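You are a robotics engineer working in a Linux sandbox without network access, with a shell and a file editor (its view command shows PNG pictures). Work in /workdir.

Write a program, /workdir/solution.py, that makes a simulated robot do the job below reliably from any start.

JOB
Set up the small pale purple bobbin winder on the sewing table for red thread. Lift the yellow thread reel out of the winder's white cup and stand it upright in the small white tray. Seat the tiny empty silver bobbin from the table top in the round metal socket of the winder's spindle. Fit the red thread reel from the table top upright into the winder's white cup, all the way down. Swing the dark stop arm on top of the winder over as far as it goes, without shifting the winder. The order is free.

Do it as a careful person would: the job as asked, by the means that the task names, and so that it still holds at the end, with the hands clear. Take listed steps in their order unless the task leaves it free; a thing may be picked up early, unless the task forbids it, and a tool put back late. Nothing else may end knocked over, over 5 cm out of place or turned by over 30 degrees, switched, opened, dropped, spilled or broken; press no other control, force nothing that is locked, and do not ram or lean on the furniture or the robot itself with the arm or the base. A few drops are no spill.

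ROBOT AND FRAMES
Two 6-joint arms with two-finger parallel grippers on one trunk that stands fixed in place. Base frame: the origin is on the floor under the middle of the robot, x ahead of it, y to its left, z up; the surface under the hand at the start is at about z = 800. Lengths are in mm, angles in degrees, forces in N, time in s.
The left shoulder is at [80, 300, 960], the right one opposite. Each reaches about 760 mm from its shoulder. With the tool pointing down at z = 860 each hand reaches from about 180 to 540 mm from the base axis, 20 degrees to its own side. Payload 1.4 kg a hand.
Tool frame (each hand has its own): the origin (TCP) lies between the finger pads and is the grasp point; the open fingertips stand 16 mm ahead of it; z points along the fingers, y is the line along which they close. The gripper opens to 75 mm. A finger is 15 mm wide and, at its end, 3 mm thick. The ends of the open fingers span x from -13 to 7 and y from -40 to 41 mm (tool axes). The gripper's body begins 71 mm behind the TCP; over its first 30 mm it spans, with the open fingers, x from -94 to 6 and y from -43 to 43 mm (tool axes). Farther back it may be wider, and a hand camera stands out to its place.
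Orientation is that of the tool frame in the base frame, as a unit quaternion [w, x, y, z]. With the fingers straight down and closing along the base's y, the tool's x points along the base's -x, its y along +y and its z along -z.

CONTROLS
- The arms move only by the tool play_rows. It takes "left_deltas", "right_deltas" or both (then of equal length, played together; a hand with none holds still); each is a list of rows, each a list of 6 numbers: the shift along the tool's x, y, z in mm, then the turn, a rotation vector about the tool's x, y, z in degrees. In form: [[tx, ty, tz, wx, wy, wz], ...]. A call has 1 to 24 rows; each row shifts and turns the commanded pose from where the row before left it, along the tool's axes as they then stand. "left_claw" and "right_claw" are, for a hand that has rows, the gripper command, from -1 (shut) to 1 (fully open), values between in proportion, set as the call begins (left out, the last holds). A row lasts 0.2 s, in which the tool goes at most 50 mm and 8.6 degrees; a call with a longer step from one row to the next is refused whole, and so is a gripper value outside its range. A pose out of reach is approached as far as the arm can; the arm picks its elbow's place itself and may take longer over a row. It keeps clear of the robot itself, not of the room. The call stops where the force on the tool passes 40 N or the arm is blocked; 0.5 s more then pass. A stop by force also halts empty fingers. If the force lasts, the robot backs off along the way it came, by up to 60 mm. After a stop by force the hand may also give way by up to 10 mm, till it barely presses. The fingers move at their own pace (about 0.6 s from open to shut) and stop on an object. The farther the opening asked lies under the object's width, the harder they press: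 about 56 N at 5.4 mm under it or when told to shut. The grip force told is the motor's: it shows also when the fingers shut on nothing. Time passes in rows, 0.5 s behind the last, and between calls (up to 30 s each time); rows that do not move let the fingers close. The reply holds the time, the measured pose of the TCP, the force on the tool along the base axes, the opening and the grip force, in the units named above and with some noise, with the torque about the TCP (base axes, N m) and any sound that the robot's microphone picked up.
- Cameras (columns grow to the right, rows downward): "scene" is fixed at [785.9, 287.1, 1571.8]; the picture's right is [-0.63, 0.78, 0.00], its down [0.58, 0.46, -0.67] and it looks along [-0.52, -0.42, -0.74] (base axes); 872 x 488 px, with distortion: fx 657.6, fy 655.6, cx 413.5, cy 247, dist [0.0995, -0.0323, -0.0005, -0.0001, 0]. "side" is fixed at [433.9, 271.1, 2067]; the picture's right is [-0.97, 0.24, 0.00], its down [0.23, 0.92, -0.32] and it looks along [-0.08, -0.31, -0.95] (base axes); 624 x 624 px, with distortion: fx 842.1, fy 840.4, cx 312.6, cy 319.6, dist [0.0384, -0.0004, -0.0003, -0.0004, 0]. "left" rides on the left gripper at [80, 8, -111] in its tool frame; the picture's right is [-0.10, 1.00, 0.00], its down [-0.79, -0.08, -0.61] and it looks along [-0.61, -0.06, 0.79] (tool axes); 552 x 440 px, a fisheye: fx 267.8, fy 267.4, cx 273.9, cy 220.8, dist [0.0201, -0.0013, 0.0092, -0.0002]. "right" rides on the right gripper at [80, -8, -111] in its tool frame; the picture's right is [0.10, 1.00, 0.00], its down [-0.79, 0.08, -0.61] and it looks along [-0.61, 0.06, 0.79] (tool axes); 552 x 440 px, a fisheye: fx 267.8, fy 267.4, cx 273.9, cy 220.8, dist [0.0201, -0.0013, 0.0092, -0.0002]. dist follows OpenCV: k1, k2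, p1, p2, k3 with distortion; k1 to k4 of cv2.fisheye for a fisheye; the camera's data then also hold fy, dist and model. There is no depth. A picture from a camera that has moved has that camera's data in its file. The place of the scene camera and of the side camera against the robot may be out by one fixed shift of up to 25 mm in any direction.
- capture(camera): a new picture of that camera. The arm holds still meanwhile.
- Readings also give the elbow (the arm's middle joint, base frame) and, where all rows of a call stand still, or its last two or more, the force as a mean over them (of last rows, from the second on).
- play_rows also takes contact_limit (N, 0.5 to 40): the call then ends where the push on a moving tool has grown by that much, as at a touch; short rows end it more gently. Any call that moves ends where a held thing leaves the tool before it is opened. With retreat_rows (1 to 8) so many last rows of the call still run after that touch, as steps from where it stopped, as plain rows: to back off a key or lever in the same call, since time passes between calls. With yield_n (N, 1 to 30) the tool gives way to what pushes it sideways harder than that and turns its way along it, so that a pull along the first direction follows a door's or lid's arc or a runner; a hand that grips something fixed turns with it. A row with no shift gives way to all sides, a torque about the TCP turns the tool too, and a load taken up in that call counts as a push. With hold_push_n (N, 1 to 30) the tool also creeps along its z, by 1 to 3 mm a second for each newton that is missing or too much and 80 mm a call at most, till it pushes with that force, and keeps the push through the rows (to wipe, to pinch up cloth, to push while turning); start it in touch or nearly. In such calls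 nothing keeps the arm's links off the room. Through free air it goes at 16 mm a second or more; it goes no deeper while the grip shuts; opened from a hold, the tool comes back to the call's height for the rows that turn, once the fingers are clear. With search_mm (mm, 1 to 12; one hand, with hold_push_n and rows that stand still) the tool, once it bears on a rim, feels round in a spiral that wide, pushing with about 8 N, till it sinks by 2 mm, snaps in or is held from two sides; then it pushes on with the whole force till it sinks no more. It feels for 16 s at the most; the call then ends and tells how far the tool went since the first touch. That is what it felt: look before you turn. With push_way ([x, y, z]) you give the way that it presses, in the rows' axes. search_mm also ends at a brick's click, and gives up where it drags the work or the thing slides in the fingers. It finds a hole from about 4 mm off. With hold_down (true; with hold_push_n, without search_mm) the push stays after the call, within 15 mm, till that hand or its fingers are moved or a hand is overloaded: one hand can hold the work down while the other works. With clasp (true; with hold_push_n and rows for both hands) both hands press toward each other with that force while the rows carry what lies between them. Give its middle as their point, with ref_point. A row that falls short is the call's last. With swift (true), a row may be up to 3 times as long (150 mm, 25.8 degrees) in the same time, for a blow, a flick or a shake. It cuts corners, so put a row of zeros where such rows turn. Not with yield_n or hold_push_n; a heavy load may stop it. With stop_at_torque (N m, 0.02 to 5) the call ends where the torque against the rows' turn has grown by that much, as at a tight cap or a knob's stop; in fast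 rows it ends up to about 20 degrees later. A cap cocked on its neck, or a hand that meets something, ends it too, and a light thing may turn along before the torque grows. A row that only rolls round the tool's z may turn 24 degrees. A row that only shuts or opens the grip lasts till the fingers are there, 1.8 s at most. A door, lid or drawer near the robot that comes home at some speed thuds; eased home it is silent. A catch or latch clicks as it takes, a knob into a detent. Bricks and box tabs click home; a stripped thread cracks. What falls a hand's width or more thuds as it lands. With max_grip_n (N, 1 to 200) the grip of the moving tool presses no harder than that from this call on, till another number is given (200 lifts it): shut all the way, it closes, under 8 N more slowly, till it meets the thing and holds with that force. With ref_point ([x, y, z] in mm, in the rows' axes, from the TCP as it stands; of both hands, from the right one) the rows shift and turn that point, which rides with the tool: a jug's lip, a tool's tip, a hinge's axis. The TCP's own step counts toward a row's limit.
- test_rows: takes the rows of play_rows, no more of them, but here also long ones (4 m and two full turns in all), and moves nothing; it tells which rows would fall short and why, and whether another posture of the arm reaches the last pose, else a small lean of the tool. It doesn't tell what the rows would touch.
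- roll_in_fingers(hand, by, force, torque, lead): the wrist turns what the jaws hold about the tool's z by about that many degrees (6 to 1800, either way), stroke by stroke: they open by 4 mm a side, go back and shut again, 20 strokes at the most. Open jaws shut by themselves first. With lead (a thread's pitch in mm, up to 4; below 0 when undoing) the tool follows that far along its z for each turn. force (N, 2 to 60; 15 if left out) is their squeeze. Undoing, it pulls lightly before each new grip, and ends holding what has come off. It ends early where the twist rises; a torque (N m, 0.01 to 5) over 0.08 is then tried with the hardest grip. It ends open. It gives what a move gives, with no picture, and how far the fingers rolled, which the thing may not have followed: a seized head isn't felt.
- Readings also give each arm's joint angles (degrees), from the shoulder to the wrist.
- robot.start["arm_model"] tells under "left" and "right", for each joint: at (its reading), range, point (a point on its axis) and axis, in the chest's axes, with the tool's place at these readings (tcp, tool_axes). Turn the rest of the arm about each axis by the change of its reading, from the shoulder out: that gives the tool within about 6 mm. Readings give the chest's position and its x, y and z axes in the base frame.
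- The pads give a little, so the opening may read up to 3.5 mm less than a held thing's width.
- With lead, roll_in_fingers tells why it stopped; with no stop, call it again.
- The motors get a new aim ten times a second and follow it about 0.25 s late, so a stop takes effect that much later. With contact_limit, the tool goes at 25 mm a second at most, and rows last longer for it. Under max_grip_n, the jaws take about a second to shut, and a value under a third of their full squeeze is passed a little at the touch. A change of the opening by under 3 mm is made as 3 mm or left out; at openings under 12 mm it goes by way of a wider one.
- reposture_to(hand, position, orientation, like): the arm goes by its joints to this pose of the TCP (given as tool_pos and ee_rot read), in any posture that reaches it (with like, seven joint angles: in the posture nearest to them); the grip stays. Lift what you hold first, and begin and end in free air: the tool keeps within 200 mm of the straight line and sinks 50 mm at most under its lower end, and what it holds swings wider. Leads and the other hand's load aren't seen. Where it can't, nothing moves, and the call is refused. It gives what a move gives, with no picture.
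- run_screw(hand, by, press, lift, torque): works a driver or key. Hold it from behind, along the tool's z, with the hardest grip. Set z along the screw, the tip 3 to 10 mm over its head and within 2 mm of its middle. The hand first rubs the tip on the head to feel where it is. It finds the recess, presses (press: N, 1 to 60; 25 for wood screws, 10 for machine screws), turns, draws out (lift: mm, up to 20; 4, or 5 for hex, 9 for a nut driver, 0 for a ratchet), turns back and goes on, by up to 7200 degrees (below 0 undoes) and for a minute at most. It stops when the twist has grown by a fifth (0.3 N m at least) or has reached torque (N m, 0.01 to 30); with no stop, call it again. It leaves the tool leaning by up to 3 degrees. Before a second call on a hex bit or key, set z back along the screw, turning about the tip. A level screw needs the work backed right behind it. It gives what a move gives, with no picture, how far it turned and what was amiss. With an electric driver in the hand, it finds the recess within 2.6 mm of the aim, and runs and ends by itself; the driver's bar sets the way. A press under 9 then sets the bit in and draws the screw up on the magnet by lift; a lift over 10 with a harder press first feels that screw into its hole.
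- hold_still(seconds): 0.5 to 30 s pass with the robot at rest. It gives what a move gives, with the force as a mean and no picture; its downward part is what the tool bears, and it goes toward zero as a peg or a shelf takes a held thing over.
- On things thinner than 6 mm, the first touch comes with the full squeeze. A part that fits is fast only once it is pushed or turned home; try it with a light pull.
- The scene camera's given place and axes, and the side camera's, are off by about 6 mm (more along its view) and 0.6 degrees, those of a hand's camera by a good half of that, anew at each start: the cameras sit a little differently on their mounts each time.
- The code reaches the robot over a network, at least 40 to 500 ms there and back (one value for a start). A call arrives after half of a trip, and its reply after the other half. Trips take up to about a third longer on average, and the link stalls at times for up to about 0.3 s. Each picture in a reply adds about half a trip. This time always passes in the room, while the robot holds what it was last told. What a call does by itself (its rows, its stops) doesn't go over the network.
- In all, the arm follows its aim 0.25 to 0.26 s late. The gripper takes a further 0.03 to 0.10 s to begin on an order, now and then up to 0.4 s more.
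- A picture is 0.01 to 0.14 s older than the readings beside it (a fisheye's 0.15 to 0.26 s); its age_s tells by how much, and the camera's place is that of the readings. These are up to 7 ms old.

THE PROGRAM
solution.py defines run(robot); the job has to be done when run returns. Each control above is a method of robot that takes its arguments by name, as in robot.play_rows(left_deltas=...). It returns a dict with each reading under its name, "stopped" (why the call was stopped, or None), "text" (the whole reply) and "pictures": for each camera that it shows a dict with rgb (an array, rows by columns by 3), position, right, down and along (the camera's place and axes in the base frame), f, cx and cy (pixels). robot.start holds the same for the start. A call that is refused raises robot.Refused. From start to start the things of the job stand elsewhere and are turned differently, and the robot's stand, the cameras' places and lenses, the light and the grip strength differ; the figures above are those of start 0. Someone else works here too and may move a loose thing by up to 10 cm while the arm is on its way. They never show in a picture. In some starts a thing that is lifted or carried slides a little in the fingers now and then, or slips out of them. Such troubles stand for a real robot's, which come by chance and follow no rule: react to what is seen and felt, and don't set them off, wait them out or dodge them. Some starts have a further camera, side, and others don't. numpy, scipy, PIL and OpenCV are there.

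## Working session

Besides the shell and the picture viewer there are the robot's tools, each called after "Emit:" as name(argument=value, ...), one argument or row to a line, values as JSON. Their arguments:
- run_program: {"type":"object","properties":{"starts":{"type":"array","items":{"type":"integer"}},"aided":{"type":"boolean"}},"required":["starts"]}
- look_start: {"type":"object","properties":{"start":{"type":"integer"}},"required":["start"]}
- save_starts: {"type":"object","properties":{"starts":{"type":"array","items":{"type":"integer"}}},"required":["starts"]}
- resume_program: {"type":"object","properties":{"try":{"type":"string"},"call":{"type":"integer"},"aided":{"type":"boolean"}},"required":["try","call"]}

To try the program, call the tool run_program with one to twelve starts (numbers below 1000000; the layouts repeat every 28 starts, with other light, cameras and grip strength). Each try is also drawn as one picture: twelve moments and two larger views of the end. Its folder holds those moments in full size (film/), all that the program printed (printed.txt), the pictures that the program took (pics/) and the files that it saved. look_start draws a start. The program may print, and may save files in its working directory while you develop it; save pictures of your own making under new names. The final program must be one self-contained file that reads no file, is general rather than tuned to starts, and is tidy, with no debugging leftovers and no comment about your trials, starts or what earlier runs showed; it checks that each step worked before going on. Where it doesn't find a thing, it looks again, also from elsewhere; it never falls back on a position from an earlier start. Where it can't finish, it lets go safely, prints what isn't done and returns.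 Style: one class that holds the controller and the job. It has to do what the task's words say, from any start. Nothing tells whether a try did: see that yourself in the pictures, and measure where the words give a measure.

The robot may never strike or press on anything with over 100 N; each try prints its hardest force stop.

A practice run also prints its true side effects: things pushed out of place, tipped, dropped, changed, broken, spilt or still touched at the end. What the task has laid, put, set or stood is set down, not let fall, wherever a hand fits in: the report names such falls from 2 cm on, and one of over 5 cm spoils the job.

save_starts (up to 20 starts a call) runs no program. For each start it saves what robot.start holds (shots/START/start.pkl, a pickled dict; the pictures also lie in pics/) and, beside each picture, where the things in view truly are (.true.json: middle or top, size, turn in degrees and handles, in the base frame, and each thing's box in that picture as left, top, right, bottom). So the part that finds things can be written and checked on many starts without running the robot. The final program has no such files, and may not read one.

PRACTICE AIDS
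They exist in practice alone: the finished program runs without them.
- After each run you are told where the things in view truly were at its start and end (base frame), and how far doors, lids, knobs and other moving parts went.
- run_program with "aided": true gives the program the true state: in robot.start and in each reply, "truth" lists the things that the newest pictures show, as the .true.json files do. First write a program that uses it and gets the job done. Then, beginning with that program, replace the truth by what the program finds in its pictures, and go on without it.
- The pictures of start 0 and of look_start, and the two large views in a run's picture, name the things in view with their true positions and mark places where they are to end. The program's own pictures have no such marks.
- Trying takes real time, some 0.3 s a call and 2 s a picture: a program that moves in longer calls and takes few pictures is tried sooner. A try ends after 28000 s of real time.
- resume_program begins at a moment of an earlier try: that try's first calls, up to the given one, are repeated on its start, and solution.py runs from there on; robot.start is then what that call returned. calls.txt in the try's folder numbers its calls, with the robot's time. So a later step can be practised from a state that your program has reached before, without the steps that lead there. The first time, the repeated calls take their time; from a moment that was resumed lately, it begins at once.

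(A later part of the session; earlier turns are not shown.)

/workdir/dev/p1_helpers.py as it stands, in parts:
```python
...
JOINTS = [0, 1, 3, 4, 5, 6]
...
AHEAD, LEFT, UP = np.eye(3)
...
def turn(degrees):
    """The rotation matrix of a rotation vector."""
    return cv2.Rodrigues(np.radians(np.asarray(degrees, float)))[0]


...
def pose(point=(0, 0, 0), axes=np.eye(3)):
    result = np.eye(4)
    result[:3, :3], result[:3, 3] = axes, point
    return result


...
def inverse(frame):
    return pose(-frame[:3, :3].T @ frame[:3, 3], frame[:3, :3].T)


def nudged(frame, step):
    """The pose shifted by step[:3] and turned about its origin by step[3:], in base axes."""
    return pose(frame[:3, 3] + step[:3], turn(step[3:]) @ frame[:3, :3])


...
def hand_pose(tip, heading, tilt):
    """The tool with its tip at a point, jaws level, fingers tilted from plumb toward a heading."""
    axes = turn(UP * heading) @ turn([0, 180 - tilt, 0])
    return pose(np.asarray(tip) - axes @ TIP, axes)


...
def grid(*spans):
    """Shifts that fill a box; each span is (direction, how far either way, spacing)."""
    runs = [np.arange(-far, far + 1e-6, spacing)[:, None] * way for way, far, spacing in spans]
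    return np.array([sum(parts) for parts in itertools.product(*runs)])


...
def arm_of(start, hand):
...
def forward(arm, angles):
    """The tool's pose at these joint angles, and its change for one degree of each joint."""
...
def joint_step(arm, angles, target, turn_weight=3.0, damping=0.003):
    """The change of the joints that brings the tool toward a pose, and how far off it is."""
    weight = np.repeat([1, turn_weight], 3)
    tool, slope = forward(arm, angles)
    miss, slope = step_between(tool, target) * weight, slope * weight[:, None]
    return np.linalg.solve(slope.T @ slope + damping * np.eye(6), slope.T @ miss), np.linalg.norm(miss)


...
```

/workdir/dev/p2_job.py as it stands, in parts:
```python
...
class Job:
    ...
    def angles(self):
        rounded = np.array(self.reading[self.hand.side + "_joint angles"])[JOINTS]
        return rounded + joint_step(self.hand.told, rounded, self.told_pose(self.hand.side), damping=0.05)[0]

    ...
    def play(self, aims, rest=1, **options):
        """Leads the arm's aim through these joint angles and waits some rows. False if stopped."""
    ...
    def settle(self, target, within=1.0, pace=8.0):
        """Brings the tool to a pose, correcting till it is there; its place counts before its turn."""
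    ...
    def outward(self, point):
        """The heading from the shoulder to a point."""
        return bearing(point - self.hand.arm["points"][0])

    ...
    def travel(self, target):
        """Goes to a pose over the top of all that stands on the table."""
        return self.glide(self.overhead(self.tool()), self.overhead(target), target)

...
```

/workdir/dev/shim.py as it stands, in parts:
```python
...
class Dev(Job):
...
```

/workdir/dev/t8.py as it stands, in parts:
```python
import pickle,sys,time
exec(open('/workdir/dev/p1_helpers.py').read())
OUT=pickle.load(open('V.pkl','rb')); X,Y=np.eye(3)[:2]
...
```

```bash
cd /workdir; cat runs/007_start1/say.txt | cut -c1-120; tail -4 runs/007_start1/calls.txt | cut -c1-400; ls runs/007_start1 runs/007_start1/film; python - <<'EOF'
import pickle,numpy as np
np.set_printoptions(precision=2,suppress=True,linewidth=200)
for r in (1,14):
    L=pickle.load(open(f'runs/007_start{r}/log.pkl','rb')); m=L['moves'][-1]
    print(m['q0'],m['path'][-1],m['q'],m['force'],L['log'][-1]['tool'][:3,3])
EOF
```

```text
[28 v5 t33] settle 10 [-1.29  0.05 -1.66  0.02  0.07  0.04] False
[33 v5 t40] settle 5 [ 0.07 -0.26 -0.37 -0.06  0.09 -0.12] True
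[39 v5 t47] settle 6 [ 0.07  0.25  0.31  0.09 -0.14 -0.08] True
[49 v5 t60] settle 10 [-0.62 -0.35  0.81 -0.03  0.31  0.04] True
[55 v5 t68] settle 6 [-0.4   0.1   0.06 -0.05 -0.17 -0.01] True
[57 v5 t70] settle 2 [ 0.24 -0.31  0.27 -0.11 -0.07  0.1 ] True
[67 v5 t83] settle 10 [-0.96  0.43 -3.15 -0.07  0.57  0.03] False
[77 v5 t96] settle 10 [ 0.94  0.65  0.27  0.02 -0.41  0.25] True
[87 v5 t108] settle 10 [ 0.02 -0.19 -0.74  0.05 -0.15  0.03] True
[95 v5 t118] settle 8 [-0.22 -0.24  0.25  0.18 -0.02 -0.04] True
[103 v5 t129] settle 8 [ 0.26  0.36  0.05 -0.09 -0.17 -0.26] True
[110 v5 t137] settle 7 [ 0.22 -0.01  0.22 -0.02  0.06  0.15] True
[120 v5 t150] settle 10 [ 0.68 -0.08  1.3   0.18 -0.23  0.06] False
[130 v5 t163] settle 10 [-1.13 -0.23  1.15 -0.17  0.29  0.11] False
[133 v5 t167] settle 3 [ 0.   -0.43  0.18  0.07 -0.04 -0.07] True
[143 v5 t179] settle 10 [-0.53 -0.36  1.27 -0.04  0.2   0.14] False
[153 v5 t192] settle 10 [-0.73 -0.05 -1.24  0.05 -0.15  0.03] False
[158 v5 t198] settle 5 [ 0.25  0.4   0.09  0.05 -0.15  0.03] True
[173 v10 t218] STOPPED stopped in row 13 (right hand): the arm was blocked; the commanded pose is now the measured one
172 217.7 s capture
173 220.9 s play_rows
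174 221.7 s play_rows
175 221.8 s capture
runs/007_start1:
calls.txt
film
film.png
log.pkl
pics
printed.txt
say.txt
solution.py

runs/007_start1/film:
00_0s.png
01_20s.png
02_37s.png
03_49s.png
04_68s.png
05_85s.png
06_103s.png
07_123s.png
08_145s.png
09_162s.png
10_191s.png
11_222s.png
[-7.9  32.6  65.28 56.73 90.42  0.36] [-24.99  -6.95 110.75  61.32  90.12   0.31] [-20.08  -6.29 109.79  59.95  89.89   0.9 ] [-1.5, 1.0, -1.4] [ 313.73 -391.33  978.86]
[-8.   33.6  65.29 58.58 87.84  1.91] [-25.    -6.82 110.99  63.1   87.92   2.09] [-21.05  -5.01 108.69  62.04  87.58   2.86] [-2.5, 1.5, -1.4] [ 316.94 -397.26  980.16]
```

View /workdir/runs/007_start1/film.png

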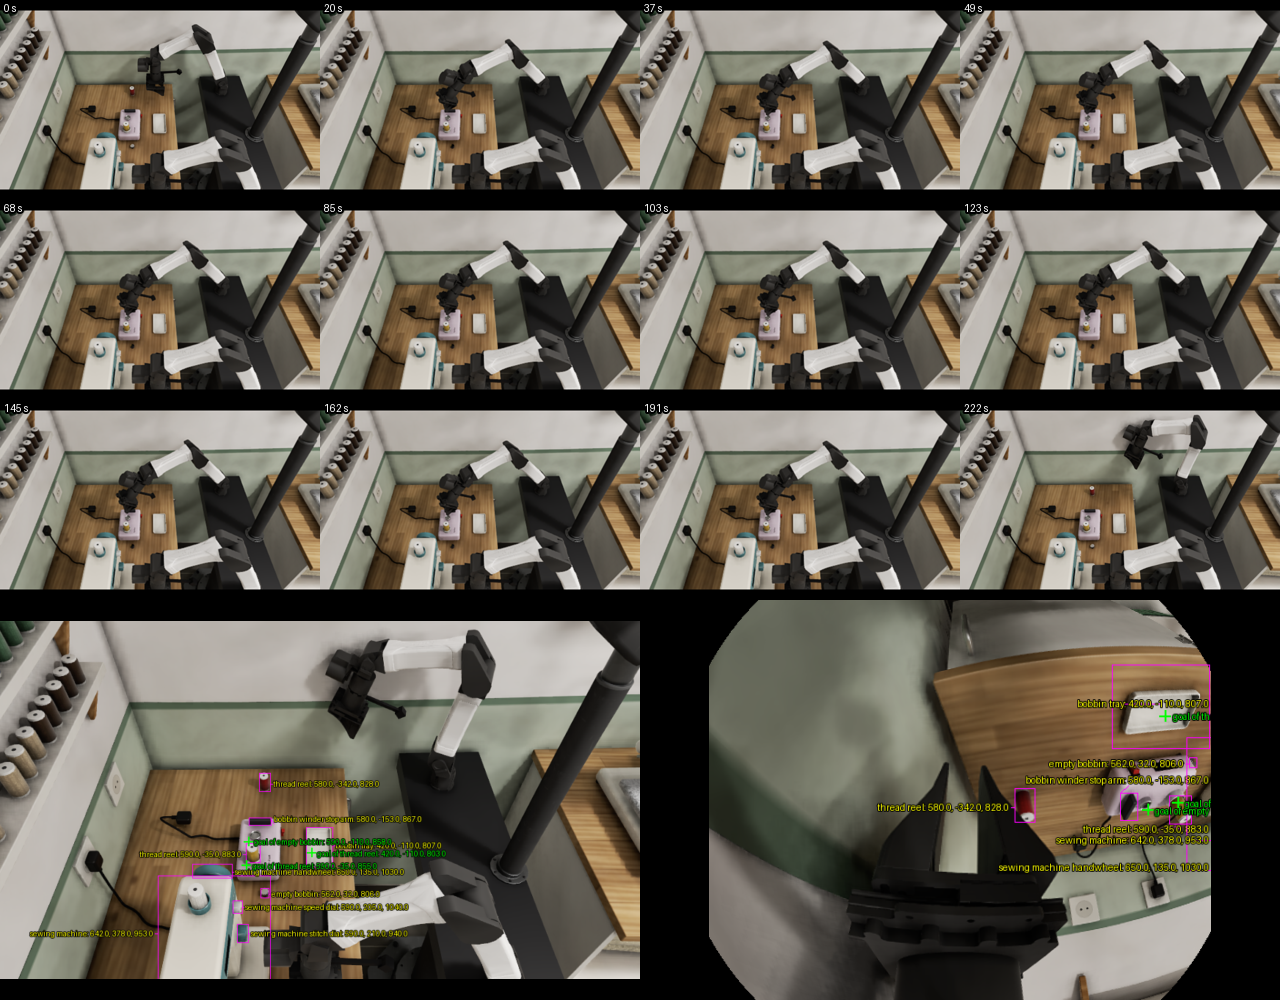

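```bash
cd /workdir; python - <<'EOF'
import pickle,numpy as np
np.set_printoptions(precision=2,suppress=True,linewidth=220,sign=' ',floatmode='fixed')
L=pickle.load(open(f'runs/007_start1/log.pkl','rb'))
for m in L['moves'][3:48]:
    w=m['path'][-1]; s=slice(0,4)
    print(m['n'],len(m['path']),'want',(w-m['q0'])[s],'got',(m['q']-m['q0'])[s],'aim-q0',(m['aim']-m['q0'])[s],'aim-q',(m['aim']-m['q'])[s],'fr',m['trail'][s,1])
EOF
```

```text
12 9 want [-19.94 -17.11  43.04 -48.79] got [-19.99 -16.83  42.79 -48.88] aim-q0 [-19.94 -17.11  43.04 -48.79] aim-q [ 0.05 -0.28  0.25  0.09] fr [ 0.15  0.80  0.60  0.60]
15 5 want [ -2.17  21.11 -27.90   6.98] got [ -2.04  20.89 -28.38   7.28] aim-q0 [ -2.17  21.11 -27.30   6.38] aim-q [-0.13  0.22  1.08 -0.90] fr [ 0.15  0.80  0.60  0.60]
19 2 want [ 0.01  0.67  1.65 -1.92] got [ 0.07  0.75  2.60 -2.50] aim-q0 [ 0.01  1.47  2.73 -2.82] aim-q [-0.06  0.72  0.13 -0.33] fr [ 0.15  0.80  0.68  0.65]
20 1 want [-0.06 -0.08 -0.95  0.57] got [-0.18 -0.07 -2.01  1.72] aim-q0 [-0.21 -0.93 -1.75  1.28] aim-q [-0.03 -0.87  0.25 -0.44] fr [ 0.15  0.79  0.51  0.55]
21 1 want [ 0.12 -0.01  1.06 -1.15] got [ 0.20  0.01  0.24 -0.72] aim-q0 [ 0.34 -0.09  1.29 -1.55] aim-q [ 0.14 -0.09  1.05 -0.84] fr [ 0.13  0.79 -0.01 -0.02]
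22 1 want [-0.08 -0.02  0.81 -0.44] got [-0.08 -0.10  1.74 -1.30] aim-q0 [-0.12 -0.89  1.80 -1.24] aim-q [-0.04 -0.79  0.06  0.06] fr [ 0.09  0.79  0.26  0.12]
23 1 want [ 0.03 -0.28 -0.15  0.09] got [ 0.08 -0.12 -0.12  0.06] aim-q0 [ 0.17 -1.07 -0.11 -0.07] aim-q [ 0.09 -0.95  0.01 -0.13] fr [ 0.09  0.78  0.08 -0.04]
24 1 want [-0.09 -0.13 -0.08  0.08] got [-0.16 -0.09  0.15 -0.14] aim-q0 [-0.14 -1.06 -0.07 -0.06] aim-q [ 0.02 -0.96 -0.22  0.09] fr [ 0.08  0.80  0.09 -0.03]
25 1 want [ 0.08 -0.11 -0.09  0.08] got [ 0.06 -0.01 -0.55  0.39] aim-q0 [ 0.19 -1.06 -0.26  0.12] aim-q [ 0.13 -1.06  0.29 -0.27] fr [ 0.05  0.81  0.14  0.01]
26 1 want [-0.03  0.08  0.06  0.09] got [-0.02  0.10  0.04 -0.13] aim-q0 [-0.01  0.70  0.37 -0.12] aim-q [ 0.01  0.60  0.33  0.01] fr [ 0.06  0.83  0.06 -0.04]
27 1 want [ 0.01 -0.04  0.07  0.16] got [-0.02  0.02 -0.32  0.54] aim-q0 [ 0.08 -1.08  0.40  0.12] aim-q [ 0.10 -1.09  0.72 -0.43] fr [ 0.06  0.82  0.07 -0.01]
28 1 want [ 0.02  0.11  0.02 -0.01] got [ 0.09 -0.05  0.62 -0.32] aim-q0 [ 0.15  0.69  0.66 -0.29] aim-q [ 0.06  0.74  0.04  0.04] fr [ 0.06  0.83  0.14 -0.07]
29 2 want [ 0.04  0.22  2.68 -2.96] got [ 0.05  0.44  1.88 -2.17] aim-q0 [ 0.10  0.94  2.85 -3.17] aim-q [ 0.05  0.50  0.96 -0.99] fr [ 0.04  0.88  0.04 -0.07]
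30 1 want [ 0.00  0.10  0.09 -0.06] got [ 0.02 -0.01  0.48 -0.44] aim-q0 [ 0.02  0.62  0.99 -1.02] aim-q [ 0.00  0.62  0.51 -0.58] fr [ 0.04  0.84  0.19  0.18]
31 1 want [ 0.01 -0.07 -0.00 -0.02] got [-0.11 -0.09 -0.02 -0.16] aim-q0 [ 0.02 -1.18  0.46 -0.68] aim-q [ 0.13 -1.09  0.49 -0.51] fr [ 0.04  0.86  0.13  0.11]
32 1 want [ 0.09 -0.01  0.10  0.07] got [ 0.09  0.08  0.10  0.07] aim-q0 [ 0.14 -0.26  0.69 -0.30] aim-q [ 0.05 -0.34  0.59 -0.37] fr [ 0.04  0.85  0.13  0.09]
33 1 want [ 0.00 -0.09 -0.00  0.00] got [-0.02 -0.11  0.11 -0.11] aim-q0 [ 0.01 -1.18  0.46 -0.46] aim-q [ 0.03 -1.08  0.35 -0.35] fr [ 0.04  0.85  0.13  0.09]
34 1 want [-0.06  0.27  0.89 -1.27] got [-0.13  0.05  1.48 -1.80] aim-q0 [-0.09  0.88  1.48 -1.81] aim-q [ 0.05  0.83  0.00 -0.01] fr [ 0.04  0.84  0.13  0.09]
35 1 want [ 0.07 -0.01 -0.08  0.00] got [ 0.12 -0.09  0.05  0.07] aim-q0 [ 0.13 -0.11 -0.07 -0.10] aim-q [ 0.02 -0.01 -0.12 -0.16] fr [ 0.01  0.92  0.02 -0.05]
36 1 want [-0.01  0.08 -0.12 -0.07] got [ 0.06  0.31 -0.28  0.08] aim-q0 [ 0.02  0.89 -0.24 -0.12] aim-q [-0.05  0.58  0.04 -0.20] fr [-0.01  0.92  0.08 -0.05]
37 1 want [-0.07 -0.13 -0.05  0.06] got [-0.10 -0.03 -0.29  0.18] aim-q0 [-0.03 -1.27 -0.04 -0.17] aim-q [ 0.07 -1.23  0.26 -0.35] fr [-0.01  0.87  0.05 -0.02]
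38 1 want [-0.03 -0.02  0.05  0.08] got [ 0.02 -0.29  0.25 -0.19] aim-q0 [ 0.04 -1.25  0.27 -0.26] aim-q [ 0.02 -0.96  0.03 -0.07] fr [-0.02  0.91  0.01 -0.07]
39 1 want [-0.01  0.16  0.05  0.03] got [-0.00  0.20 -0.10  0.15] aim-q0 [ 0.01  0.85  0.09 -0.10] aim-q [ 0.01  0.66  0.19 -0.24] fr [-0.01  0.86 -0.06 -0.02]
40 3 want [-0.12 -0.33 -4.29  4.78] got [ 0.02 -0.53 -3.37  3.81] aim-q0 [-0.09 -1.36 -4.06  4.56] aim-q [-0.11 -0.83 -0.69  0.75] fr [-0.01  0.84 -0.03 -0.04]
41 1 want [-0.09 -0.19 -0.08  0.13] got [-0.14 -0.08 -0.40  0.47] aim-q0 [-0.19 -1.03 -0.73  0.82] aim-q [-0.04 -0.96 -0.33  0.35] fr [ 0.02  0.80  0.20  0.15]
42 1 want [ 0.03  0.04 -0.03  0.01] got [-0.03  0.18 -0.52  0.43] aim-q0 [-0.01  0.75 -0.43  0.34] aim-q [ 0.02  0.57  0.10 -0.10] fr [ 0.01  0.82  0.15  0.09]
43 1 want [ 0.03  0.07  0.05  0.02] got [ 0.05 -0.02  0.13  0.13] aim-q0 [ 0.04  0.65  0.17  0.44] aim-q [-0.01  0.66  0.05  0.31] fr [ 0.03  0.76  0.07  0.09]
44 1 want [-0.00  0.08 -0.07 -0.10] got [ 0.01  0.25 -0.22  0.24] aim-q0 [-0.04  0.73 -0.10  0.07] aim-q [-0.04  0.48  0.13 -0.17] fr [ 0.03  0.78  0.04  0.07]
45 1 want [ 0.00 -0.05 -0.10 -0.10] got [ 0.00 -0.13 -0.11  0.11] aim-q0 [-0.03 -1.04  0.01 -0.26] aim-q [-0.03 -0.91  0.12 -0.37] fr [ 0.03  0.75 -0.01  0.22]
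46 1 want [-0.01  0.11 -0.06 -0.14] got [-0.03  0.10 -0.01 -0.34] aim-q0 [-0.05  0.64  0.06 -0.47] aim-q [-0.02  0.54  0.07 -0.13] fr [ 0.03  0.72 -0.01  0.27]
47 1 want [ 0.01 -0.04  0.07  0.07] got [ 0.04 -0.15  0.00  0.26] aim-q0 [-0.02 -0.95  0.14  0.37] aim-q [-0.06 -0.80  0.14  0.11] fr [ 0.03  0.73 -0.00  0.24]
48 1 want [-0.03  0.14 -0.01 -0.11] got [-0.09  0.16  0.13 -0.14] aim-q0 [-0.09  0.71  0.10 -0.31] aim-q [ 0.00  0.56 -0.02 -0.17] fr [ 0.03  0.69  0.02  0.17]
49 1 want [ 0.05 -0.05 -0.05 -0.05] got [ 0.00 -0.02 -0.39  0.50] aim-q0 [ 0.07 -0.87  0.04 -0.22] aim-q [ 0.07 -0.85  0.43 -0.72] fr [ 0.01  0.69  0.02  0.16]
50 3 want [ 0.06  0.05  3.89 -4.24] got [ 0.18  0.08  3.25 -4.04] aim-q0 [ 0.13  0.61  4.14 -4.84] aim-q [-0.05  0.52  0.89 -0.81] fr [ 0.03  0.70 -0.07  0.26]
51 1 want [-0.09  0.13  0.28  0.16] got [-0.11  0.28  0.71  0.37] aim-q0 [-0.15  0.66  1.13 -0.05] aim-q [-0.03  0.37  0.42 -0.42] fr [ 0.01  0.69  0.09  0.29]
52 1 want [ 0.00 -0.31 -0.08 -0.58] got [-0.04 -0.27  0.36 -1.09] aim-q0 [-0.03 -1.24  0.39 -1.40] aim-q [ 0.01 -0.97  0.03 -0.31] fr [-0.00  0.67  0.02  0.21]
53 1 want [ 0.05 -0.21 -0.05  0.10] got [ 0.02 -0.10 -0.21  0.20] aim-q0 [ 0.02 -1.18  0.00 -0.16] aim-q [-0.00 -1.07  0.21 -0.36] fr [-0.00  0.68  0.19  0.06]
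54 1 want [ 0.04 -0.04  0.01  0.06] got [ 0.02 -0.12  0.23 -0.35] aim-q0 [ 0.04 -1.09  0.35 -0.28] aim-q [ 0.02 -0.97  0.12  0.07] fr [ 0.01  0.70  0.16  0.02]
55 1 want [ 0.03 -0.04  0.05  0.14] got [ 0.06 -0.03 -0.04  0.33] aim-q0 [ 0.04 -1.03  0.54  0.12] aim-q [-0.02 -1.00  0.58 -0.21] fr [ 0.01  0.69  0.16  0.10]
56 1 want [-0.09  0.77 -0.03 -0.60] got [-0.10  0.24  0.02 -0.78] aim-q0 [-0.12  1.16  0.18 -0.91] aim-q [-0.02  0.91  0.15 -0.14] fr [ 0.01  0.69  0.18  0.07]
57 1 want [ 0.01  0.53 -0.05  0.17] got [-0.01  0.53 -0.10  0.20] aim-q0 [-0.01  1.40  0.11  0.04] aim-q [ 0.00  0.88  0.21 -0.15] fr [ 0.00  0.88  0.20  0.01]
58 3 want [ 0.04 -1.00 -3.12  4.14] got [-0.07 -0.78 -3.01  4.12] aim-q0 [ 0.02 -1.89 -2.92  3.99] aim-q [ 0.09 -1.11  0.09 -0.13] fr [ 0.00  0.88  0.19  0.00]
59 1 want [ 0.07 -0.22 -0.10  0.01] got [ 0.20 -0.03 -0.80  0.74] aim-q0 [ 0.06 -1.33 -0.00 -0.13] aim-q [-0.14 -1.30  0.80 -0.87] fr [ 0.00  0.95  0.21  0.01]
60 1 want [-0.07  0.10  0.05 -0.08] got [-0.17  0.29  0.12  0.16] aim-q0 [-0.15  0.81  0.91 -0.23] aim-q [ 0.02  0.52  0.79 -0.39] fr [-0.03  0.98  0.10  0.01]
61 1 want [ 0.06 -0.15 -0.14 -0.17] got [-0.09 -0.12 -0.01  0.27] aim-q0 [-0.07 -1.44  0.51 -0.54] aim-q [ 0.02 -1.31  0.52 -0.81] fr [-0.07  0.91  0.07  0.10]
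```

```bash
cd /workdir/dev; cat > x2.py <<'EOF'
def run(robot):
    j = Dev(robot)
    p = np.array([590, -110, 858.]); h = j.outward(p)
    j.travel(hand_pose(p + UP * 70, h, 38))
    def rep(tag):
        r = j.reading
        print(tag, 'aim', (j.hand.aim - a0)[:4], 'raw', (np.array(r['right_joint angles'])[JOINTS] - a0)[:4], 'est', (j.angles() - a0)[:4], np.array(r['right_tool_pos']) - p)
    a0 = j.hand.aim.copy(); print(a0)
    for k in range(5): j.play([], rest=1); rep('still')
    for jn, seq in ((1, (-.5, -1, -1.2, -1.4, -1.5, 0, .3, .5, .6, .7, .8)), (2, (.3, .6, .9, 1, 1.1, 1.2, 0, -.2, -.3, -.4))):
        b = j.hand.aim.copy()
        for d in seq:
            j.play([b + np.eye(6)[jn] * d], rest=1); rep('J%d' % (jn + 1))
    for k in range(3): j.play([], rest=1); rep('still')
EOF
cat p1_helpers.py p2_job.py shim.py x2.py > ../solution.py
```

```text
(no output)
```

Emit:
run_program(
  starts=[1],
  aided=true,
)

```text
start 1: the program ran to its end; ended at 32 s after 30 calls; force stops 0; side effects: none; picture: runs/008_start1/film.png
truly, at the start (base frame, mm): thread reel middle [590.0, -35.0, 883.0], turned 90.0 degrees; bobbin tray top [420.0, -110.0, 803.0], turned 90.0 degrees; empty bobbin middle [562.0, 32.0, 806.0], turned -93.0 degrees; winder spindle top [590.0, -110.0, 858.0], turned -90.0 degrees; thread reel middle [580.0, -342.0, 828.0], turned 19.0 degrees; winder reel cup top [590.0, -35.0, 855.0], turned -90.0 degrees; bobbin winder stop arm middle [580.0, -153.0, 867.0], turned to 0.0 degrees (shut 0.0, open 25.0); sewing machine power switch middle [535.0, 190.0, 832.0], turned to -0.0 degrees (shut 0.0, open 24.0); wound bobbin middle [575.0, 350.0, 866.0], turned 90.0 degrees; bobbin winder power switch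 middle [520.0, -145.0, 829.0], turned to -0.0 degrees (shut 0.0, open 24.0); bobbin tray middle [420.0, -110.0, 807.0], turned 90.0 degrees; sewing machine stitch dial middle [590.0, 210.0, 940.0], turned to -60.0 degrees (shut -60.0, open 60.0); sewing machine middle [642.0, 378.0, 953.0], turned -90.0 degrees; sewing machine speed dial middle [590.0, 205.0, 1040.0], turned to -60.0 degrees (shut -60.0, open 60.0); bobbin winder spindle middle [590.0, -110.0, 858.0], turned to -0.0 degrees (shut 0.0, open 360.0); sewing machine start key middle [598.0, 480.0, 975.0], slid to -0.0 (shut 0.0, open 3.0)
truly, at the end (base frame, mm): thread reel middle [590.0, -35.0, 883.0], turned 90.0 degrees; bobbin tray top [420.0, -110.0, 803.0], turned 90.0 degrees; empty bobbin middle [562.0, 32.0, 806.0], turned -93.0 degrees; winder spindle top [590.0, -110.0, 858.0], turned -90.0 degrees; thread reel middle [580.0, -342.0, 828.0], turned 19.0 degrees; winder reel cup top [590.0, -35.0, 855.0], turned -90.0 degrees; bobbin winder stop arm middle [580.0, -153.0, 867.0], turned to 0.0 degrees (shut 0.0, open 25.0); bobbin winder spindle middle [590.0, -110.0, 858.0], turned to -0.0 degrees (shut 0.0, open 360.0); bobbin winder middle [580.0, -90.0, 834.0], turned -90.0 degrees; bobbin winder power switch middle [520.0, -145.0, 829.0], turned to -0.0 degrees (shut 0.0, open 24.0); sewing machine power switch middle [535.0, 190.0, 832.0], turned to -0.0 degrees (shut 0.0, open 24.0); wound bobbin middle [575.0, 350.0, 866.0], turned 90.0 degrees; bobbin tray middle [420.0, -110.0, 807.0], turned 90.0 degrees; bobbin winder cord middle [762.0, -156.0, 826.0]; sewing machine stitch dial middle [590.0, 210.0, 940.0], turned to -60.0 degrees (shut -60.0, open 60.0); sewing machine middle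 [642.0, 378.0, 953.0], turned -90.0 degrees
truly, parts that move: bobbin winder stop arm turns from 0 (shut) to 25 (open) degrees: 0 at the start, 0 to 0 on the way, 0 at the end; sewing machine power switch turns from 0 (shut) to 24 (open) degrees: -0 at the start, -0 to -0 on the way, -0 at the end; bobbin winder power switch turns from 0 (shut) to 24 (open) degrees: -0 at the start, -0 to -0 on the way, -0 at the end; sewing machine stitch dial turns from -60 (shut) to 60 (open) degrees: -60 at the start, -60 to -60 on the way, -60 at the end; sewing machine speed dial turns from -60 (shut) to 60 (open) degrees: -60 at the start, -60 to -60 on the way, -60 at the end; bobbin winder spindle turns from 0 (shut) to 360 (open) degrees: -0 at the start, -0 to -0 on the way, -0 at the end; sewing machine start key slides from 0 (shut) to 3 (open) mm: -0 at the start, -0 to -0 on the way, -0 at the end
8 -0.56  0.42] [-5.6 -2.4 87.3]
J2 aim [ 0.  -0.5  0.   0. ] raw [ 0.    0.33 -0.03 -0.1 ] est [-0.07  0.38 -0.18 -0.03] [-5.2 -2.7 87.6]
J2 aim [ 0. -1.  0.  0.] raw [ 0.    0.13 -0.13  0.1 ] est [-0.05  0.18 -0.15  0.02] [-5.5 -2.7 89.1]
J2 aim [ 0.  -1.2  0.   0. ] raw [ 0.   -0.27 -0.13  0.1 ] est [-0.01 -0.18 -0.22  0.2 ] [-5.9 -2.6 92.6]
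J2 aim [ 0.  -1.4  0.   0. ] raw [ 0.   -0.27 -0.13  0.1 ] est [-0.03 -0.19 -0.17  0.15] [-5.9 -2.5 92.5]
J2 aim [ 0.  -1.5  0.   0. ] raw [ 0.   -0.27 -0.23  0.3 ] est [ 0.04 -0.2  -0.29  0.31] [-6.1 -2.3 93.1]
J2 aim [0. 0. 0. 0.] raw [ 0.   -0.17 -0.23  0.  ] est [-0.04 -0.2  -0.16  0.01] [-5.4 -2.4 92.8]
J2 aim [0.  0.3 0.  0. ] raw [ 0.   -0.17 -0.03  0.  ] est [-0.07 -0.12 -0.1   0.02] [-5.6 -2.7 91.7]
J2 aim [0.  0.5 0.  0. ] raw [-0.1  -0.07  0.37 -0.2 ] est [-0.08 -0.02  0.24 -0.05] [-6.5 -3.3 88.7]
J2 aim [0.  0.6 0.  0. ] raw [ 0.   -0.17  0.47 -0.2 ] est [-0.06 -0.01  0.2  -0.02] [-6.5 -3.1 88.8]
J2 aim [0.  0.7 0.  0. ] raw [ 0.   -0.17  0.47 -0.2 ] est [-0.05 -0.    0.2  -0.04] [-6.5 -3.  88.7]
J2 aim [0.  0.8 0.  0. ] raw [-0.1  -0.17  0.57 -0.4 ] est [-0.13 -0.08  0.51 -0.41] [-6.1 -3.3 88.3]
J3 aim [0.  0.8 0.3 0. ] raw [0.   0.23 0.37 0.1 ] est [-0.05  0.21  0.33  0.01] [-7.1 -3.4 85.8]
J3 aim [0.  0.8 0.6 0. ] raw [ 0.    0.13  0.67 -0.1 ] est [-0.03  0.12  0.73 -0.19] [-7.9 -3.4 84.5]
J3 aim [0.  0.8 0.9 0. ] raw [0.   0.43 0.57 0.3 ] est [-0.01  0.44  0.56  0.18] [-8.7 -3.7 81.9]
J3 aim [0.  0.8 1.  0. ] raw [0.   0.43 0.57 0.2 ] est [0.01 0.44 0.6  0.14] [-8.8 -3.5 81.7]
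J3 aim [0.  0.8 1.1 0. ] raw [0.   0.43 0.67 0.2 ] est [0.02 0.5  0.5  0.29] [-9.  -3.4 81.5]
J3 aim [0.  0.8 1.2 0. ] raw [0.   0.43 1.07 0.1 ] est [-0.05  0.51  0.93  0.19] [-10.1  -4.3  78.8]
J3 aim [0.  0.8 0.  0. ] raw [-0.1   0.53  0.37  0.2 ] est [-0.08  0.67  0.18  0.29] [-7.8 -3.3 82. ]
J3 aim [ 0.   0.8 -0.2  0. ] raw [ 0.    0.63 -0.43  0.2 ] est [-0.03  0.77 -0.69  0.31] [-4.8 -2.1 86.5]
J3 aim [ 0.   0.8 -0.3  0. ] raw [ 0.    0.63 -0.43  0.2 ] est [-0.03  0.78 -0.75  0.39] [-4.9 -2.1 86.7]
J3 aim [ 0.   0.8 -0.4  0. ] raw [ 0.    0.63 -0.43  0.2 ] est [-0.06  0.77 -0.77  0.42] [-4.8 -2.4 86.8]
still aim [ 0.   0.8 -0.4  0. ] raw [ 0.    0.63 -0.43  0.2 ] est [-0.05  0.78 -0.77  0.4 ] [-4.8 -2.3 86.7]
still aim [ 0.   0.8 -0.4  0. ] raw [ 0.    0.63 -0.43  0.2 ] est [-0.05  0.78 -0.77  0.4 ] [-4.8 -2.3 86.7]
still aim [ 0.   0.8 -0.4  0. ] raw [ 0.    0.63 -0.43  0.2 ] est [-0.05  0.78 -0.75  0.38] [-4.8 -2.3 86.6]
```

```bash
cd /workdir/dev; cat > x2.py <<'EOF'
def run(robot):
    j = Dev(robot); out = []
    p = np.array([590, -110, 858.]); h = j.outward(p)
    j.travel(hand_pose(p + UP * 70, h, 38))
    def rep(tag):
        out.append(dict(tag=tag, aim=j.hand.aim.copy(), q=j.angles(), r={k: v for k, v in j.reading.items() if k.startswith('right') or k == 'text'}))
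    rng = np.random.default_rng(0)
    j.play([], rest=8); rep('still'); b = j.hand.aim.copy()
    for k in range(6): j.play([b + 0.002 * (-1) ** k], rest=6); rep('tiny')
    for jn, top in ((1, 1.6), (2, 1.3), (3, 1.3), (0, .6)):
        for d in np.r_[np.linspace(0, top, 11)[1:], 0, np.linspace(0, -top, 11)[1:], 0]:
            j.play([b + np.eye(6)[jn] * d], rest=6); rep('J%d' % (jn + 1))
    pickle.dump(dict(out=out, arm=j.hand.told, b=b), open('log.pkl', 'wb'))
EOF
cat p1_helpers.py p2_job.py shim.py x2.py > ../solution.py
```

```text
(no output)
```

Emit:
run_program(
  starts=[1],
  aided=true,
)

```text
start 1: the program ran to its end; ended at 197 s after 96 calls; force stops 0; side effects: none; picture: runs/009_start1/film.png
truly, at the start (base frame, mm): thread reel middle [590.0, -35.0, 883.0], turned 90.0 degrees; bobbin tray top [420.0, -110.0, 803.0], turned 90.0 degrees; empty bobbin middle [562.0, 32.0, 806.0], turned -93.0 degrees; winder spindle top [590.0, -110.0, 858.0], turned -90.0 degrees; thread reel middle [580.0, -342.0, 828.0], turned 19.0 degrees; winder reel cup top [590.0, -35.0, 855.0], turned -90.0 degrees; bobbin winder stop arm middle [580.0, -153.0, 867.0], turned to 0.0 degrees (shut 0.0, open 25.0); sewing machine power switch middle [535.0, 190.0, 832.0], turned to -0.0 degrees (shut 0.0, open 24.0); wound bobbin middle [575.0, 350.0, 866.0], turned 90.0 degrees; bobbin winder power switch middle [520.0, -145.0, 829.0], turned to -0.0 degrees (shut 0.0, open 24.0); bobbin tray middle [420.0, -110.0, 807.0], turned 90.0 degrees; sewing machine stitch dial middle [590.0, 210.0, 940.0], turned to -60.0 degrees (shut -60.0, open 60.0); sewing machine middle [642.0, 378.0, 953.0], turned -90.0 degrees; sewing machine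 speed dial middle [590.0, 205.0, 1040.0], turned to -60.0 degrees (shut -60.0, open 60.0); bobbin winder spindle middle [590.0, -110.0, 858.0], turned to -0.0 degrees (shut 0.0, open 360.0); sewing machine start key middle [598.0, 480.0, 975.0], slid to -0.0 (shut 0.0, open 3.0)
truly, at the end (base frame, mm): thread reel middle [590.0, -35.0, 883.0], turned 90.0 degrees; bobbin tray top [420.0, -110.0, 803.0], turned 90.0 degrees; empty bobbin middle [562.0, 32.0, 806.0], turned -93.0 degrees; winder spindle top [590.0, -110.0, 858.0], turned -90.0 degrees; thread reel middle [580.0, -342.0, 828.0], turned 19.0 degrees; winder reel cup top [590.0, -35.0, 855.0], turned -90.0 degrees; bobbin winder stop arm middle [580.0, -153.0, 867.0], turned to 0.0 degrees (shut 0.0, open 25.0); bobbin winder spindle middle [590.0, -110.0, 858.0], turned to -0.0 degrees (shut 0.0, open 360.0); bobbin winder middle [580.0, -90.0, 834.0], turned -90.0 degrees; bobbin winder power switch middle [520.0, -145.0, 829.0], turned to -0.0 degrees (shut 0.0, open 24.0); sewing machine power switch middle [535.0, 190.0, 832.0], turned to -0.0 degrees (shut 0.0, open 24.0); wound bobbin middle [575.0, 350.0, 866.0], turned 90.0 degrees; bobbin tray middle [420.0, -110.0, 807.0], turned 90.0 degrees; bobbin winder cord middle [762.0, -156.0, 826.0]; sewing machine stitch dial middle [590.0, 210.0, 940.0], turned to -60.0 degrees (shut -60.0, open 60.0); sewing machine middle [642.0, 378.0, 953.0], turned -90.0 degrees
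truly, parts that move: bobbin winder stop arm turns from 0 (shut) to 25 (open) degrees: 0 at the start, 0 to 0 on the way, 0 at the end; sewing machine power switch turns from 0 (shut) to 24 (open) degrees: -0 at the start, -0 to -0 on the way, -0 at the end; bobbin winder power switch turns from 0 (shut) to 24 (open) degrees: -0 at the start, -0 to -0 on the way, -0 at the end; sewing machine stitch dial turns from -60 (shut) to 60 (open) degrees: -60 at the start, -60 to -60 on the way, -60 at the end; sewing machine speed dial turns from -60 (shut) to 60 (open) degrees: -60 at the start, -60 to -60 on the way, -60 at the end; bobbin winder spindle turns from 0 (shut) to 360 (open) degrees: -0 at the start, -0 to -0 on the way, -0 at the end; sewing machine start key slides from 0 (shut) to 3 (open) mm: -0 at the start, -0 to -0 on the way, -0 at the end
```

```bash
cd /workdir/dev; cat > t9.py <<'EOF'
import pickle,sys,glob
exec(open('/workdir/dev/p1_helpers.py').read())
import matplotlib; matplotlib.use('Agg'); import matplotlib.pyplot as plt
np.set_printoptions(precision=2,suppress=True,linewidth=220,sign=' ',floatmode='fixed')
L=pickle.load(open(sorted(glob.glob('../runs/*_start1/log.pkl'))[-1],'rb')); arm=L['arm']; b=L['b']; O=L['out']
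print(O[0]['r']['text'][:900]); print(b)
A=np.array([o['aim']-b for o in O]); Q=np.array([o['q']-b for o in O]); R=np.array([np.array(o['r']['right_joint angles'])[JOINTS]-b for o in O])
T=[]
for o in O:
    _,S=forward(arm,o['q']); S=S.copy(); S[:3]*=180/np.pi/1000
    T.append(-S.T@np.r_[o['r']['right_mean force'],o['r']['right_torque']])
T=np.array(T)
f,ax=plt.subplots(4,1,figsize=(15,11))
for k in range(4):
    ax[k].plot(A[:,k],'k.-',label='aim'); ax[k].plot(Q[:,k],'b.-',label='est'); ax[k].plot(R[:,k],'c.',label='raw'); ax[k].plot(T[:,k]/(1.4 if k<3 else .2),'r.-',label='torque'); ax[k].grid(); ax[k].set_ylabel('J%d'%(k+1))
ax[0].legend(); plt.tight_layout(); plt.savefig('m.png',dpi=90)
EOF
python t9.py
```

```text
Traceback (most recent call last):
  File "/workdir/dev/t9.py", line 3, in <module>
    import matplotlib; matplotlib.use('Agg'); import matplotlib.pyplot as plt
    ^^^^^^^^^^^^^^^^^
ModuleNotFoundError: No module named 'matplotlib'
```

```bash
cd /workdir/dev; cat > plot.py <<'EOF'
import numpy as np, cv2
def panel(series,w=1400,h=250,title='',step=.5):
    lo=min(np.min(s) for s,_ in series); hi=max(np.max(s) for s,_ in series); m=(hi-lo)*.05+1e-6; lo-=m; hi+=m
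    im=np.full((h,w,3),255,np.uint8); n=max(len(s) for s,_ in series)
    Y=lambda v:int(h-(v-lo)/(hi-lo)*h); X=lambda i:int(45+i*(w-55)/max(1,n-1))
    for v in np.arange(np.ceil(lo/step)*step,hi,step):
        cv2.line(im,(0,Y(v)),(w,Y(v)),(215,215,215)); cv2.putText(im,'%.1f'%v,(2,Y(v)-2),0,.4,(0,0,0))
    for s,c in series:
        P=[(X(i),Y(v)) for i,v in enumerate(s)]
        for a,b in zip(P,P[1:]): cv2.line(im,a,b,c,1,cv2.LINE_AA)
        for a in P: cv2.circle(im,a,2,c,-1)
    cv2.putText(im,title,(50,18),0,.6,(0,0,0),2); im[-1]=0
    return im
EOF
python - <<'EOF'
s=open('t9.py').read()
s=s.replace("import matplotlib; matplotlib.use('Agg'); import matplotlib.pyplot as plt","from plot import panel")
s=s[:s.index('f,ax=')]+"cv2.imwrite('m.png',np.vstack([panel([(A[:,k],(0,0,0)),(Q[:,k],(255,0,0)),(R[:,k],(200,200,0)),(T[:,k]/(1.4 if k<3 else .2),(0,0,255))],title='J%d'%(k+1)) for k in range(4)]))\n"
open('t9.py','w').write(s)
EOF
python t9.py
```

```text
t: 5.9
left_tool_pos: [397.1, 301.2, 885.1]
left_ee_rot: [0.0, 0.0, 1.0, -0.004]
left_force: [0.0, 0.3, -0.4]
left_mean force: [0.09, 0.09, 0.1]
left_torque: [-0.03, 0.02, 0.0]
left_width: 75.0
left_grip_force: 0.1
left_joint angles: [-0.3, 26.8, 0.0, 93.2, 60.1, 89.6, -0.3]
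left_elbow: [199.0, 301.1, 1195.9]
right_tool_pos: [584.0, -112.9, 945.3]
right_ee_rot: [0.324, -0.161, 0.931, 0.056]
right_force: [3.2, 0.5, -0.7]
right_mean force: [2.07, 0.72, 0.53]
right_torque: [0.0, 0.06, -0.02]
right_width: 75.0
right_grip_force: 0.0
right_joint angles: [19.7, 39.9, 0.0, 64.1, 37.6, 90.0, 0.1]
right_elbow: [237.9, -236.1, 1162.0]
right joints allow a turn about the tool's z of: [120.0, -120.0]
chest position: [-0.2, 0.2, 959.9]
chest axes: [[1.0, 0.0, 0.0], [0.0, 1.0, 0.0], [0.0, 0.0, 1.0]]
[ 19.70  39.57  64.33  37.30  90.01   0.00]
```

View /workdir/dev/m.png

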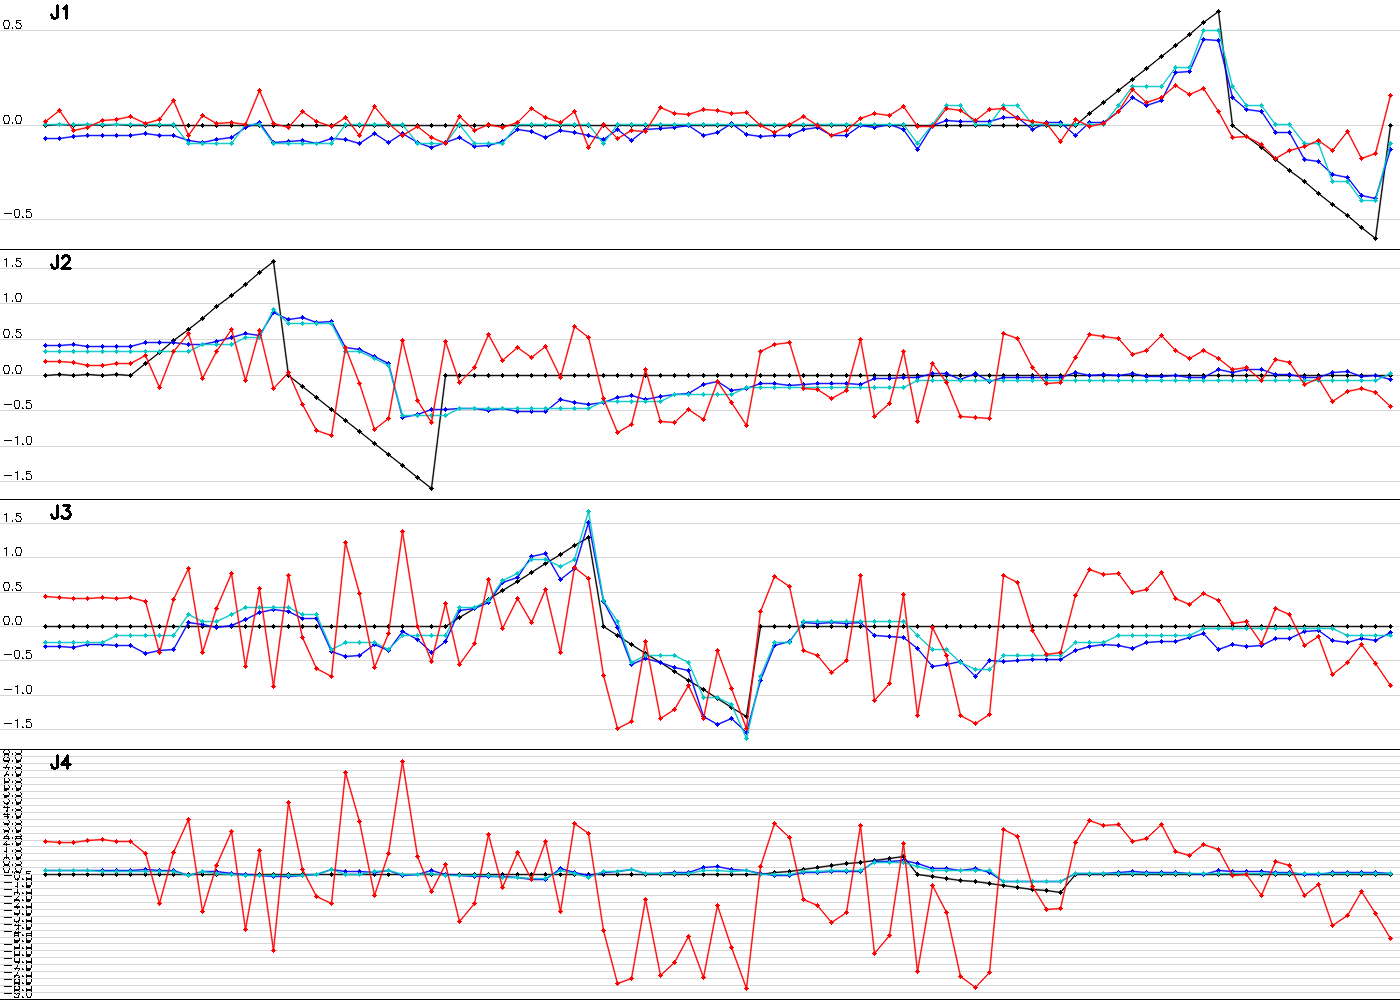

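```bash
cd /workdir/dev; cat > t10.py <<'EOF'
import pickle,numpy as np,cv2
np.set_printoptions(precision=2,suppress=True,linewidth=220)
rows=[]
for r in (1,14):
    L=pickle.load(open(f'../runs/007_start{r}/log.pkl','rb')); M=[m for m in L['moves'][5:-6]]
    E=np.array([m['aim']-m['q0'] for m in M]); G=np.array([m['q']-m['q0'] for m in M]); small=np.array([len(m['path'])==1 for m in M])
    row=[]; R=[]
    for k in range(5):
        im=np.full((330,330,3),255,np.uint8); sc=70 if k else 300
        cv2.line(im,(165,0),(165,330),(200,)*3); cv2.line(im,(0,165),(330,165),(200,)*3); cv2.line(im,(0,330),(330,0),(200,)*3)
        for e,g in zip(E[small,k],G[small,k]): cv2.circle(im,(int(165+e*sc),int(165-g*sc)),2,(255,0,0),-1)
        cv2.putText(im,f'J{k+1} +-{165/sc:.1f}',(5,20),0,.6,(0,0,0)); row.append(im)
        best=min(((np.std(G[small,k]-(lambda x:x-np.clip(x,-d,d)*s)(E[small,k]-b)),b,d,s) for b in np.arange(-.5,.5,.025) for d in np.arange(0,1.3,.025) for s in (1,.9,.8,.7)))
        _,b,d,s=best; R.append(G[small,k]-(lambda x:x-np.clip(x,-d,d)*s)(E[small,k]-b)); print(r,k+1,np.array(best))
    print(np.corrcoef(R))
    rows.append(np.hstack(row))
cv2.imwrite('m.png',np.vstack(rows))
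EOF
python t10.py
```

```text
1 1 [0.05 0.1  0.12 0.8 ]
1 2 [ 0.11 -0.12  1.05  0.9 ]
1 3 [0.24 0.43 0.35 0.7 ]
1 4 [ 0.25 -0.45  0.15  0.7 ]
1 5 [0.09 0.13 0.3  0.8 ]
[[ 1.    0.12 -0.07 -0.07  0.62]
 [ 0.12  1.   -0.48  0.4   0.13]
 [-0.07 -0.48  1.   -0.67  0.08]
 [-0.07  0.4  -0.67  1.   -0.15]
 [ 0.62  0.13  0.08 -0.15  1.  ]]
14 1 [ 0.06 -0.5   0.73  0.7 ]
14 2 [ 0.1  -0.12  0.9   0.9 ]
14 3 [0.23 0.03 0.55 0.7 ]
14 4 [0.22 0.08 0.6  0.7 ]
14 5 [0.11 0.05 0.18 0.7 ]
[[ 1.    0.05 -0.03 -0.03  0.43]
 [ 0.05  1.   -0.48  0.25 -0.06]
 [-0.03 -0.48  1.   -0.55  0.06]
 [-0.03  0.25 -0.55  1.   -0.11]
 [ 0.43 -0.06  0.06 -0.11  1.  ]]
```

```bash
cd /workdir/dev; cat > fake.py <<'EOF'
import pickle,copy
class Fake:
    def __init__(s,n=1,seed=0,sp=.75,sr=.08):
        s.start=pickle.load(open(f'/workdir/shots/{n}/start.pkl','rb')); s.rng=np.random.default_rng(seed); s.sp,s.sr=sp,sr
        s.arm=arm_of(s.start,'right'); s.arm['limits']=np.array([[-170.]*6,[179.]*6]); s.q=s.arm['rest'].copy(); s.a=s.q.copy()
        s.cmd=nudged(forward(s.arm,s.q)[0],s.rng.normal(size=6)*[.5,.5,.5,.1,.1,.1]); s.n=np.zeros(6)
        s.d=np.array([.17,1.1,.7,.65,.4,.4])*s.rng.uniform(.75,1.25,6); s.b=s.rng.normal(size=6)*[.02,.15,.2,.15,.05,.05]; s.calls=0
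    def play_rows(s,right_deltas,**k):
        s.calls+=1
        for r in right_deltas:
            r=np.array(r); L=np.linalg.norm(r[:3])+4*np.linalg.norm(r[3:])
            if L==0: continue
            for _ in range(2):
                s.cmd=s.cmd@pose(r[:3]/2,turn(r[3:]/2)) if _==0 else c0@pose(r[:3],turn(r[3:]))
                if _==0: c0=s.cmd@inverse(pose(r[:3]/2,turn(r[3:]/2)))
                c=np.exp(-L/2/1.2); s.n=c*s.n+np.sqrt(1-c*c)*s.rng.normal(size=6)*np.repeat([s.sp,s.sr],3)
                T=nudged(s.cmd,s.n)
                for _i in range(3): s.a=s.a+joint_step(s.arm,s.a,T)[0]
                s.q=np.clip(s.q,s.a+s.b-s.d,s.a+s.b+s.d)
        T=forward(s.arm,s.q)[0]; x,y,z,w=Rotation.from_matrix(T[:3,:3]).as_quat()
        return {**s.start,'stopped':None,'right_tool_pos':np.round(T[:3,3]+s.rng.normal(size=3)*.05,1),'right_ee_rot':np.round([w,x,y,z],3),'right_joint angles':np.insert(np.round(s.q,1),2,0)}
EOF
cat > t11.py <<'EOF'
for f in ('p1_helpers','p2_job','shim','fake'): exec(open(f'/workdir/dev/{f}.py').read())
for seed in (0,1,2):
    j=Dev(Fake(seed=seed)); p=np.array([590,-110,858.]); h=j.outward(p); j.travel(hand_pose(p+UP*60,h,38)); rng=np.random.default_rng(1)
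    for k in range(6):
        for rise in (50,35,29): j.settle(hand_pose(p+UP*rise+rng.normal(size=3),h,38),.5)
    M=j.moves[1:]; E=np.array([m['aim']-m['q0'] for m in M]); G=np.array([m['q']-m['q0'] for m in M]); small=np.array([len(m['path'])==1 for m in M]); R=[]; o=[]
    for k in range(5):
        best=min(((np.std(G[small,k]-(lambda x:x-np.clip(x,-d,d)*s)(E[small,k]-b)),b,d,s) for b in np.arange(-.5,.5,.05) for d in np.arange(0,1.3,.05) for s in (1,.9,.8,.7)))
        _,b,d,s=best; R.append(G[small,k]-(lambda x:x-np.clip(x,-d,d)*s)(E[small,k]-b)); o.append(np.array(best)[[0,2,3]])
    C=np.corrcoef(R); print(len(M),*o,'corr',C[1,2].round(2),C[2,3].round(2),C[0,4].round(2))
EOF
python t11.py
```

```text
Traceback (most recent call last):
  File "/workdir/dev/t11.py", line 3, in <module>
    j=Dev(Fake(seed=seed)); p=np.array([590,-110,858.]); h=j.outward(p); j.travel(hand_pose(p+UP*60,h,38)); rng=np.random.default_rng(1)
  File "<string>", line 18, in __init__
  File "<string>", line 7, in __init__
AttributeError: 'Fake' object has no attribute 'Refused'
```

```bash
cd /workdir/dev; sed -i 's/^class Fake:/class Fake:\n    Refused=KeyError/' fake.py; python t11.py
```

```text
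163 [0.05 0.2  0.7 ] [0.14 1.25 0.9 ] [0.23 0.75 0.7 ] [0.16 0.85 0.8 ] [0.05 0.4  0.9 ] corr -0.54 -0.46 0.07
139 [0.05 0.2  0.8 ] [0.13 0.95 1.  ] [0.2  0.45 0.9 ] [0.16 0.45 0.7 ] [0.05 0.45 0.9 ] corr -0.41 -0.42 0.25
165 [0.06 0.15 0.7 ] [0.11 0.8  0.9 ] [0.25 0.5  0.7 ] [0.17 0.7  0.8 ] [0.06 0.5  0.9 ] corr -0.47 -0.44 0.27
```

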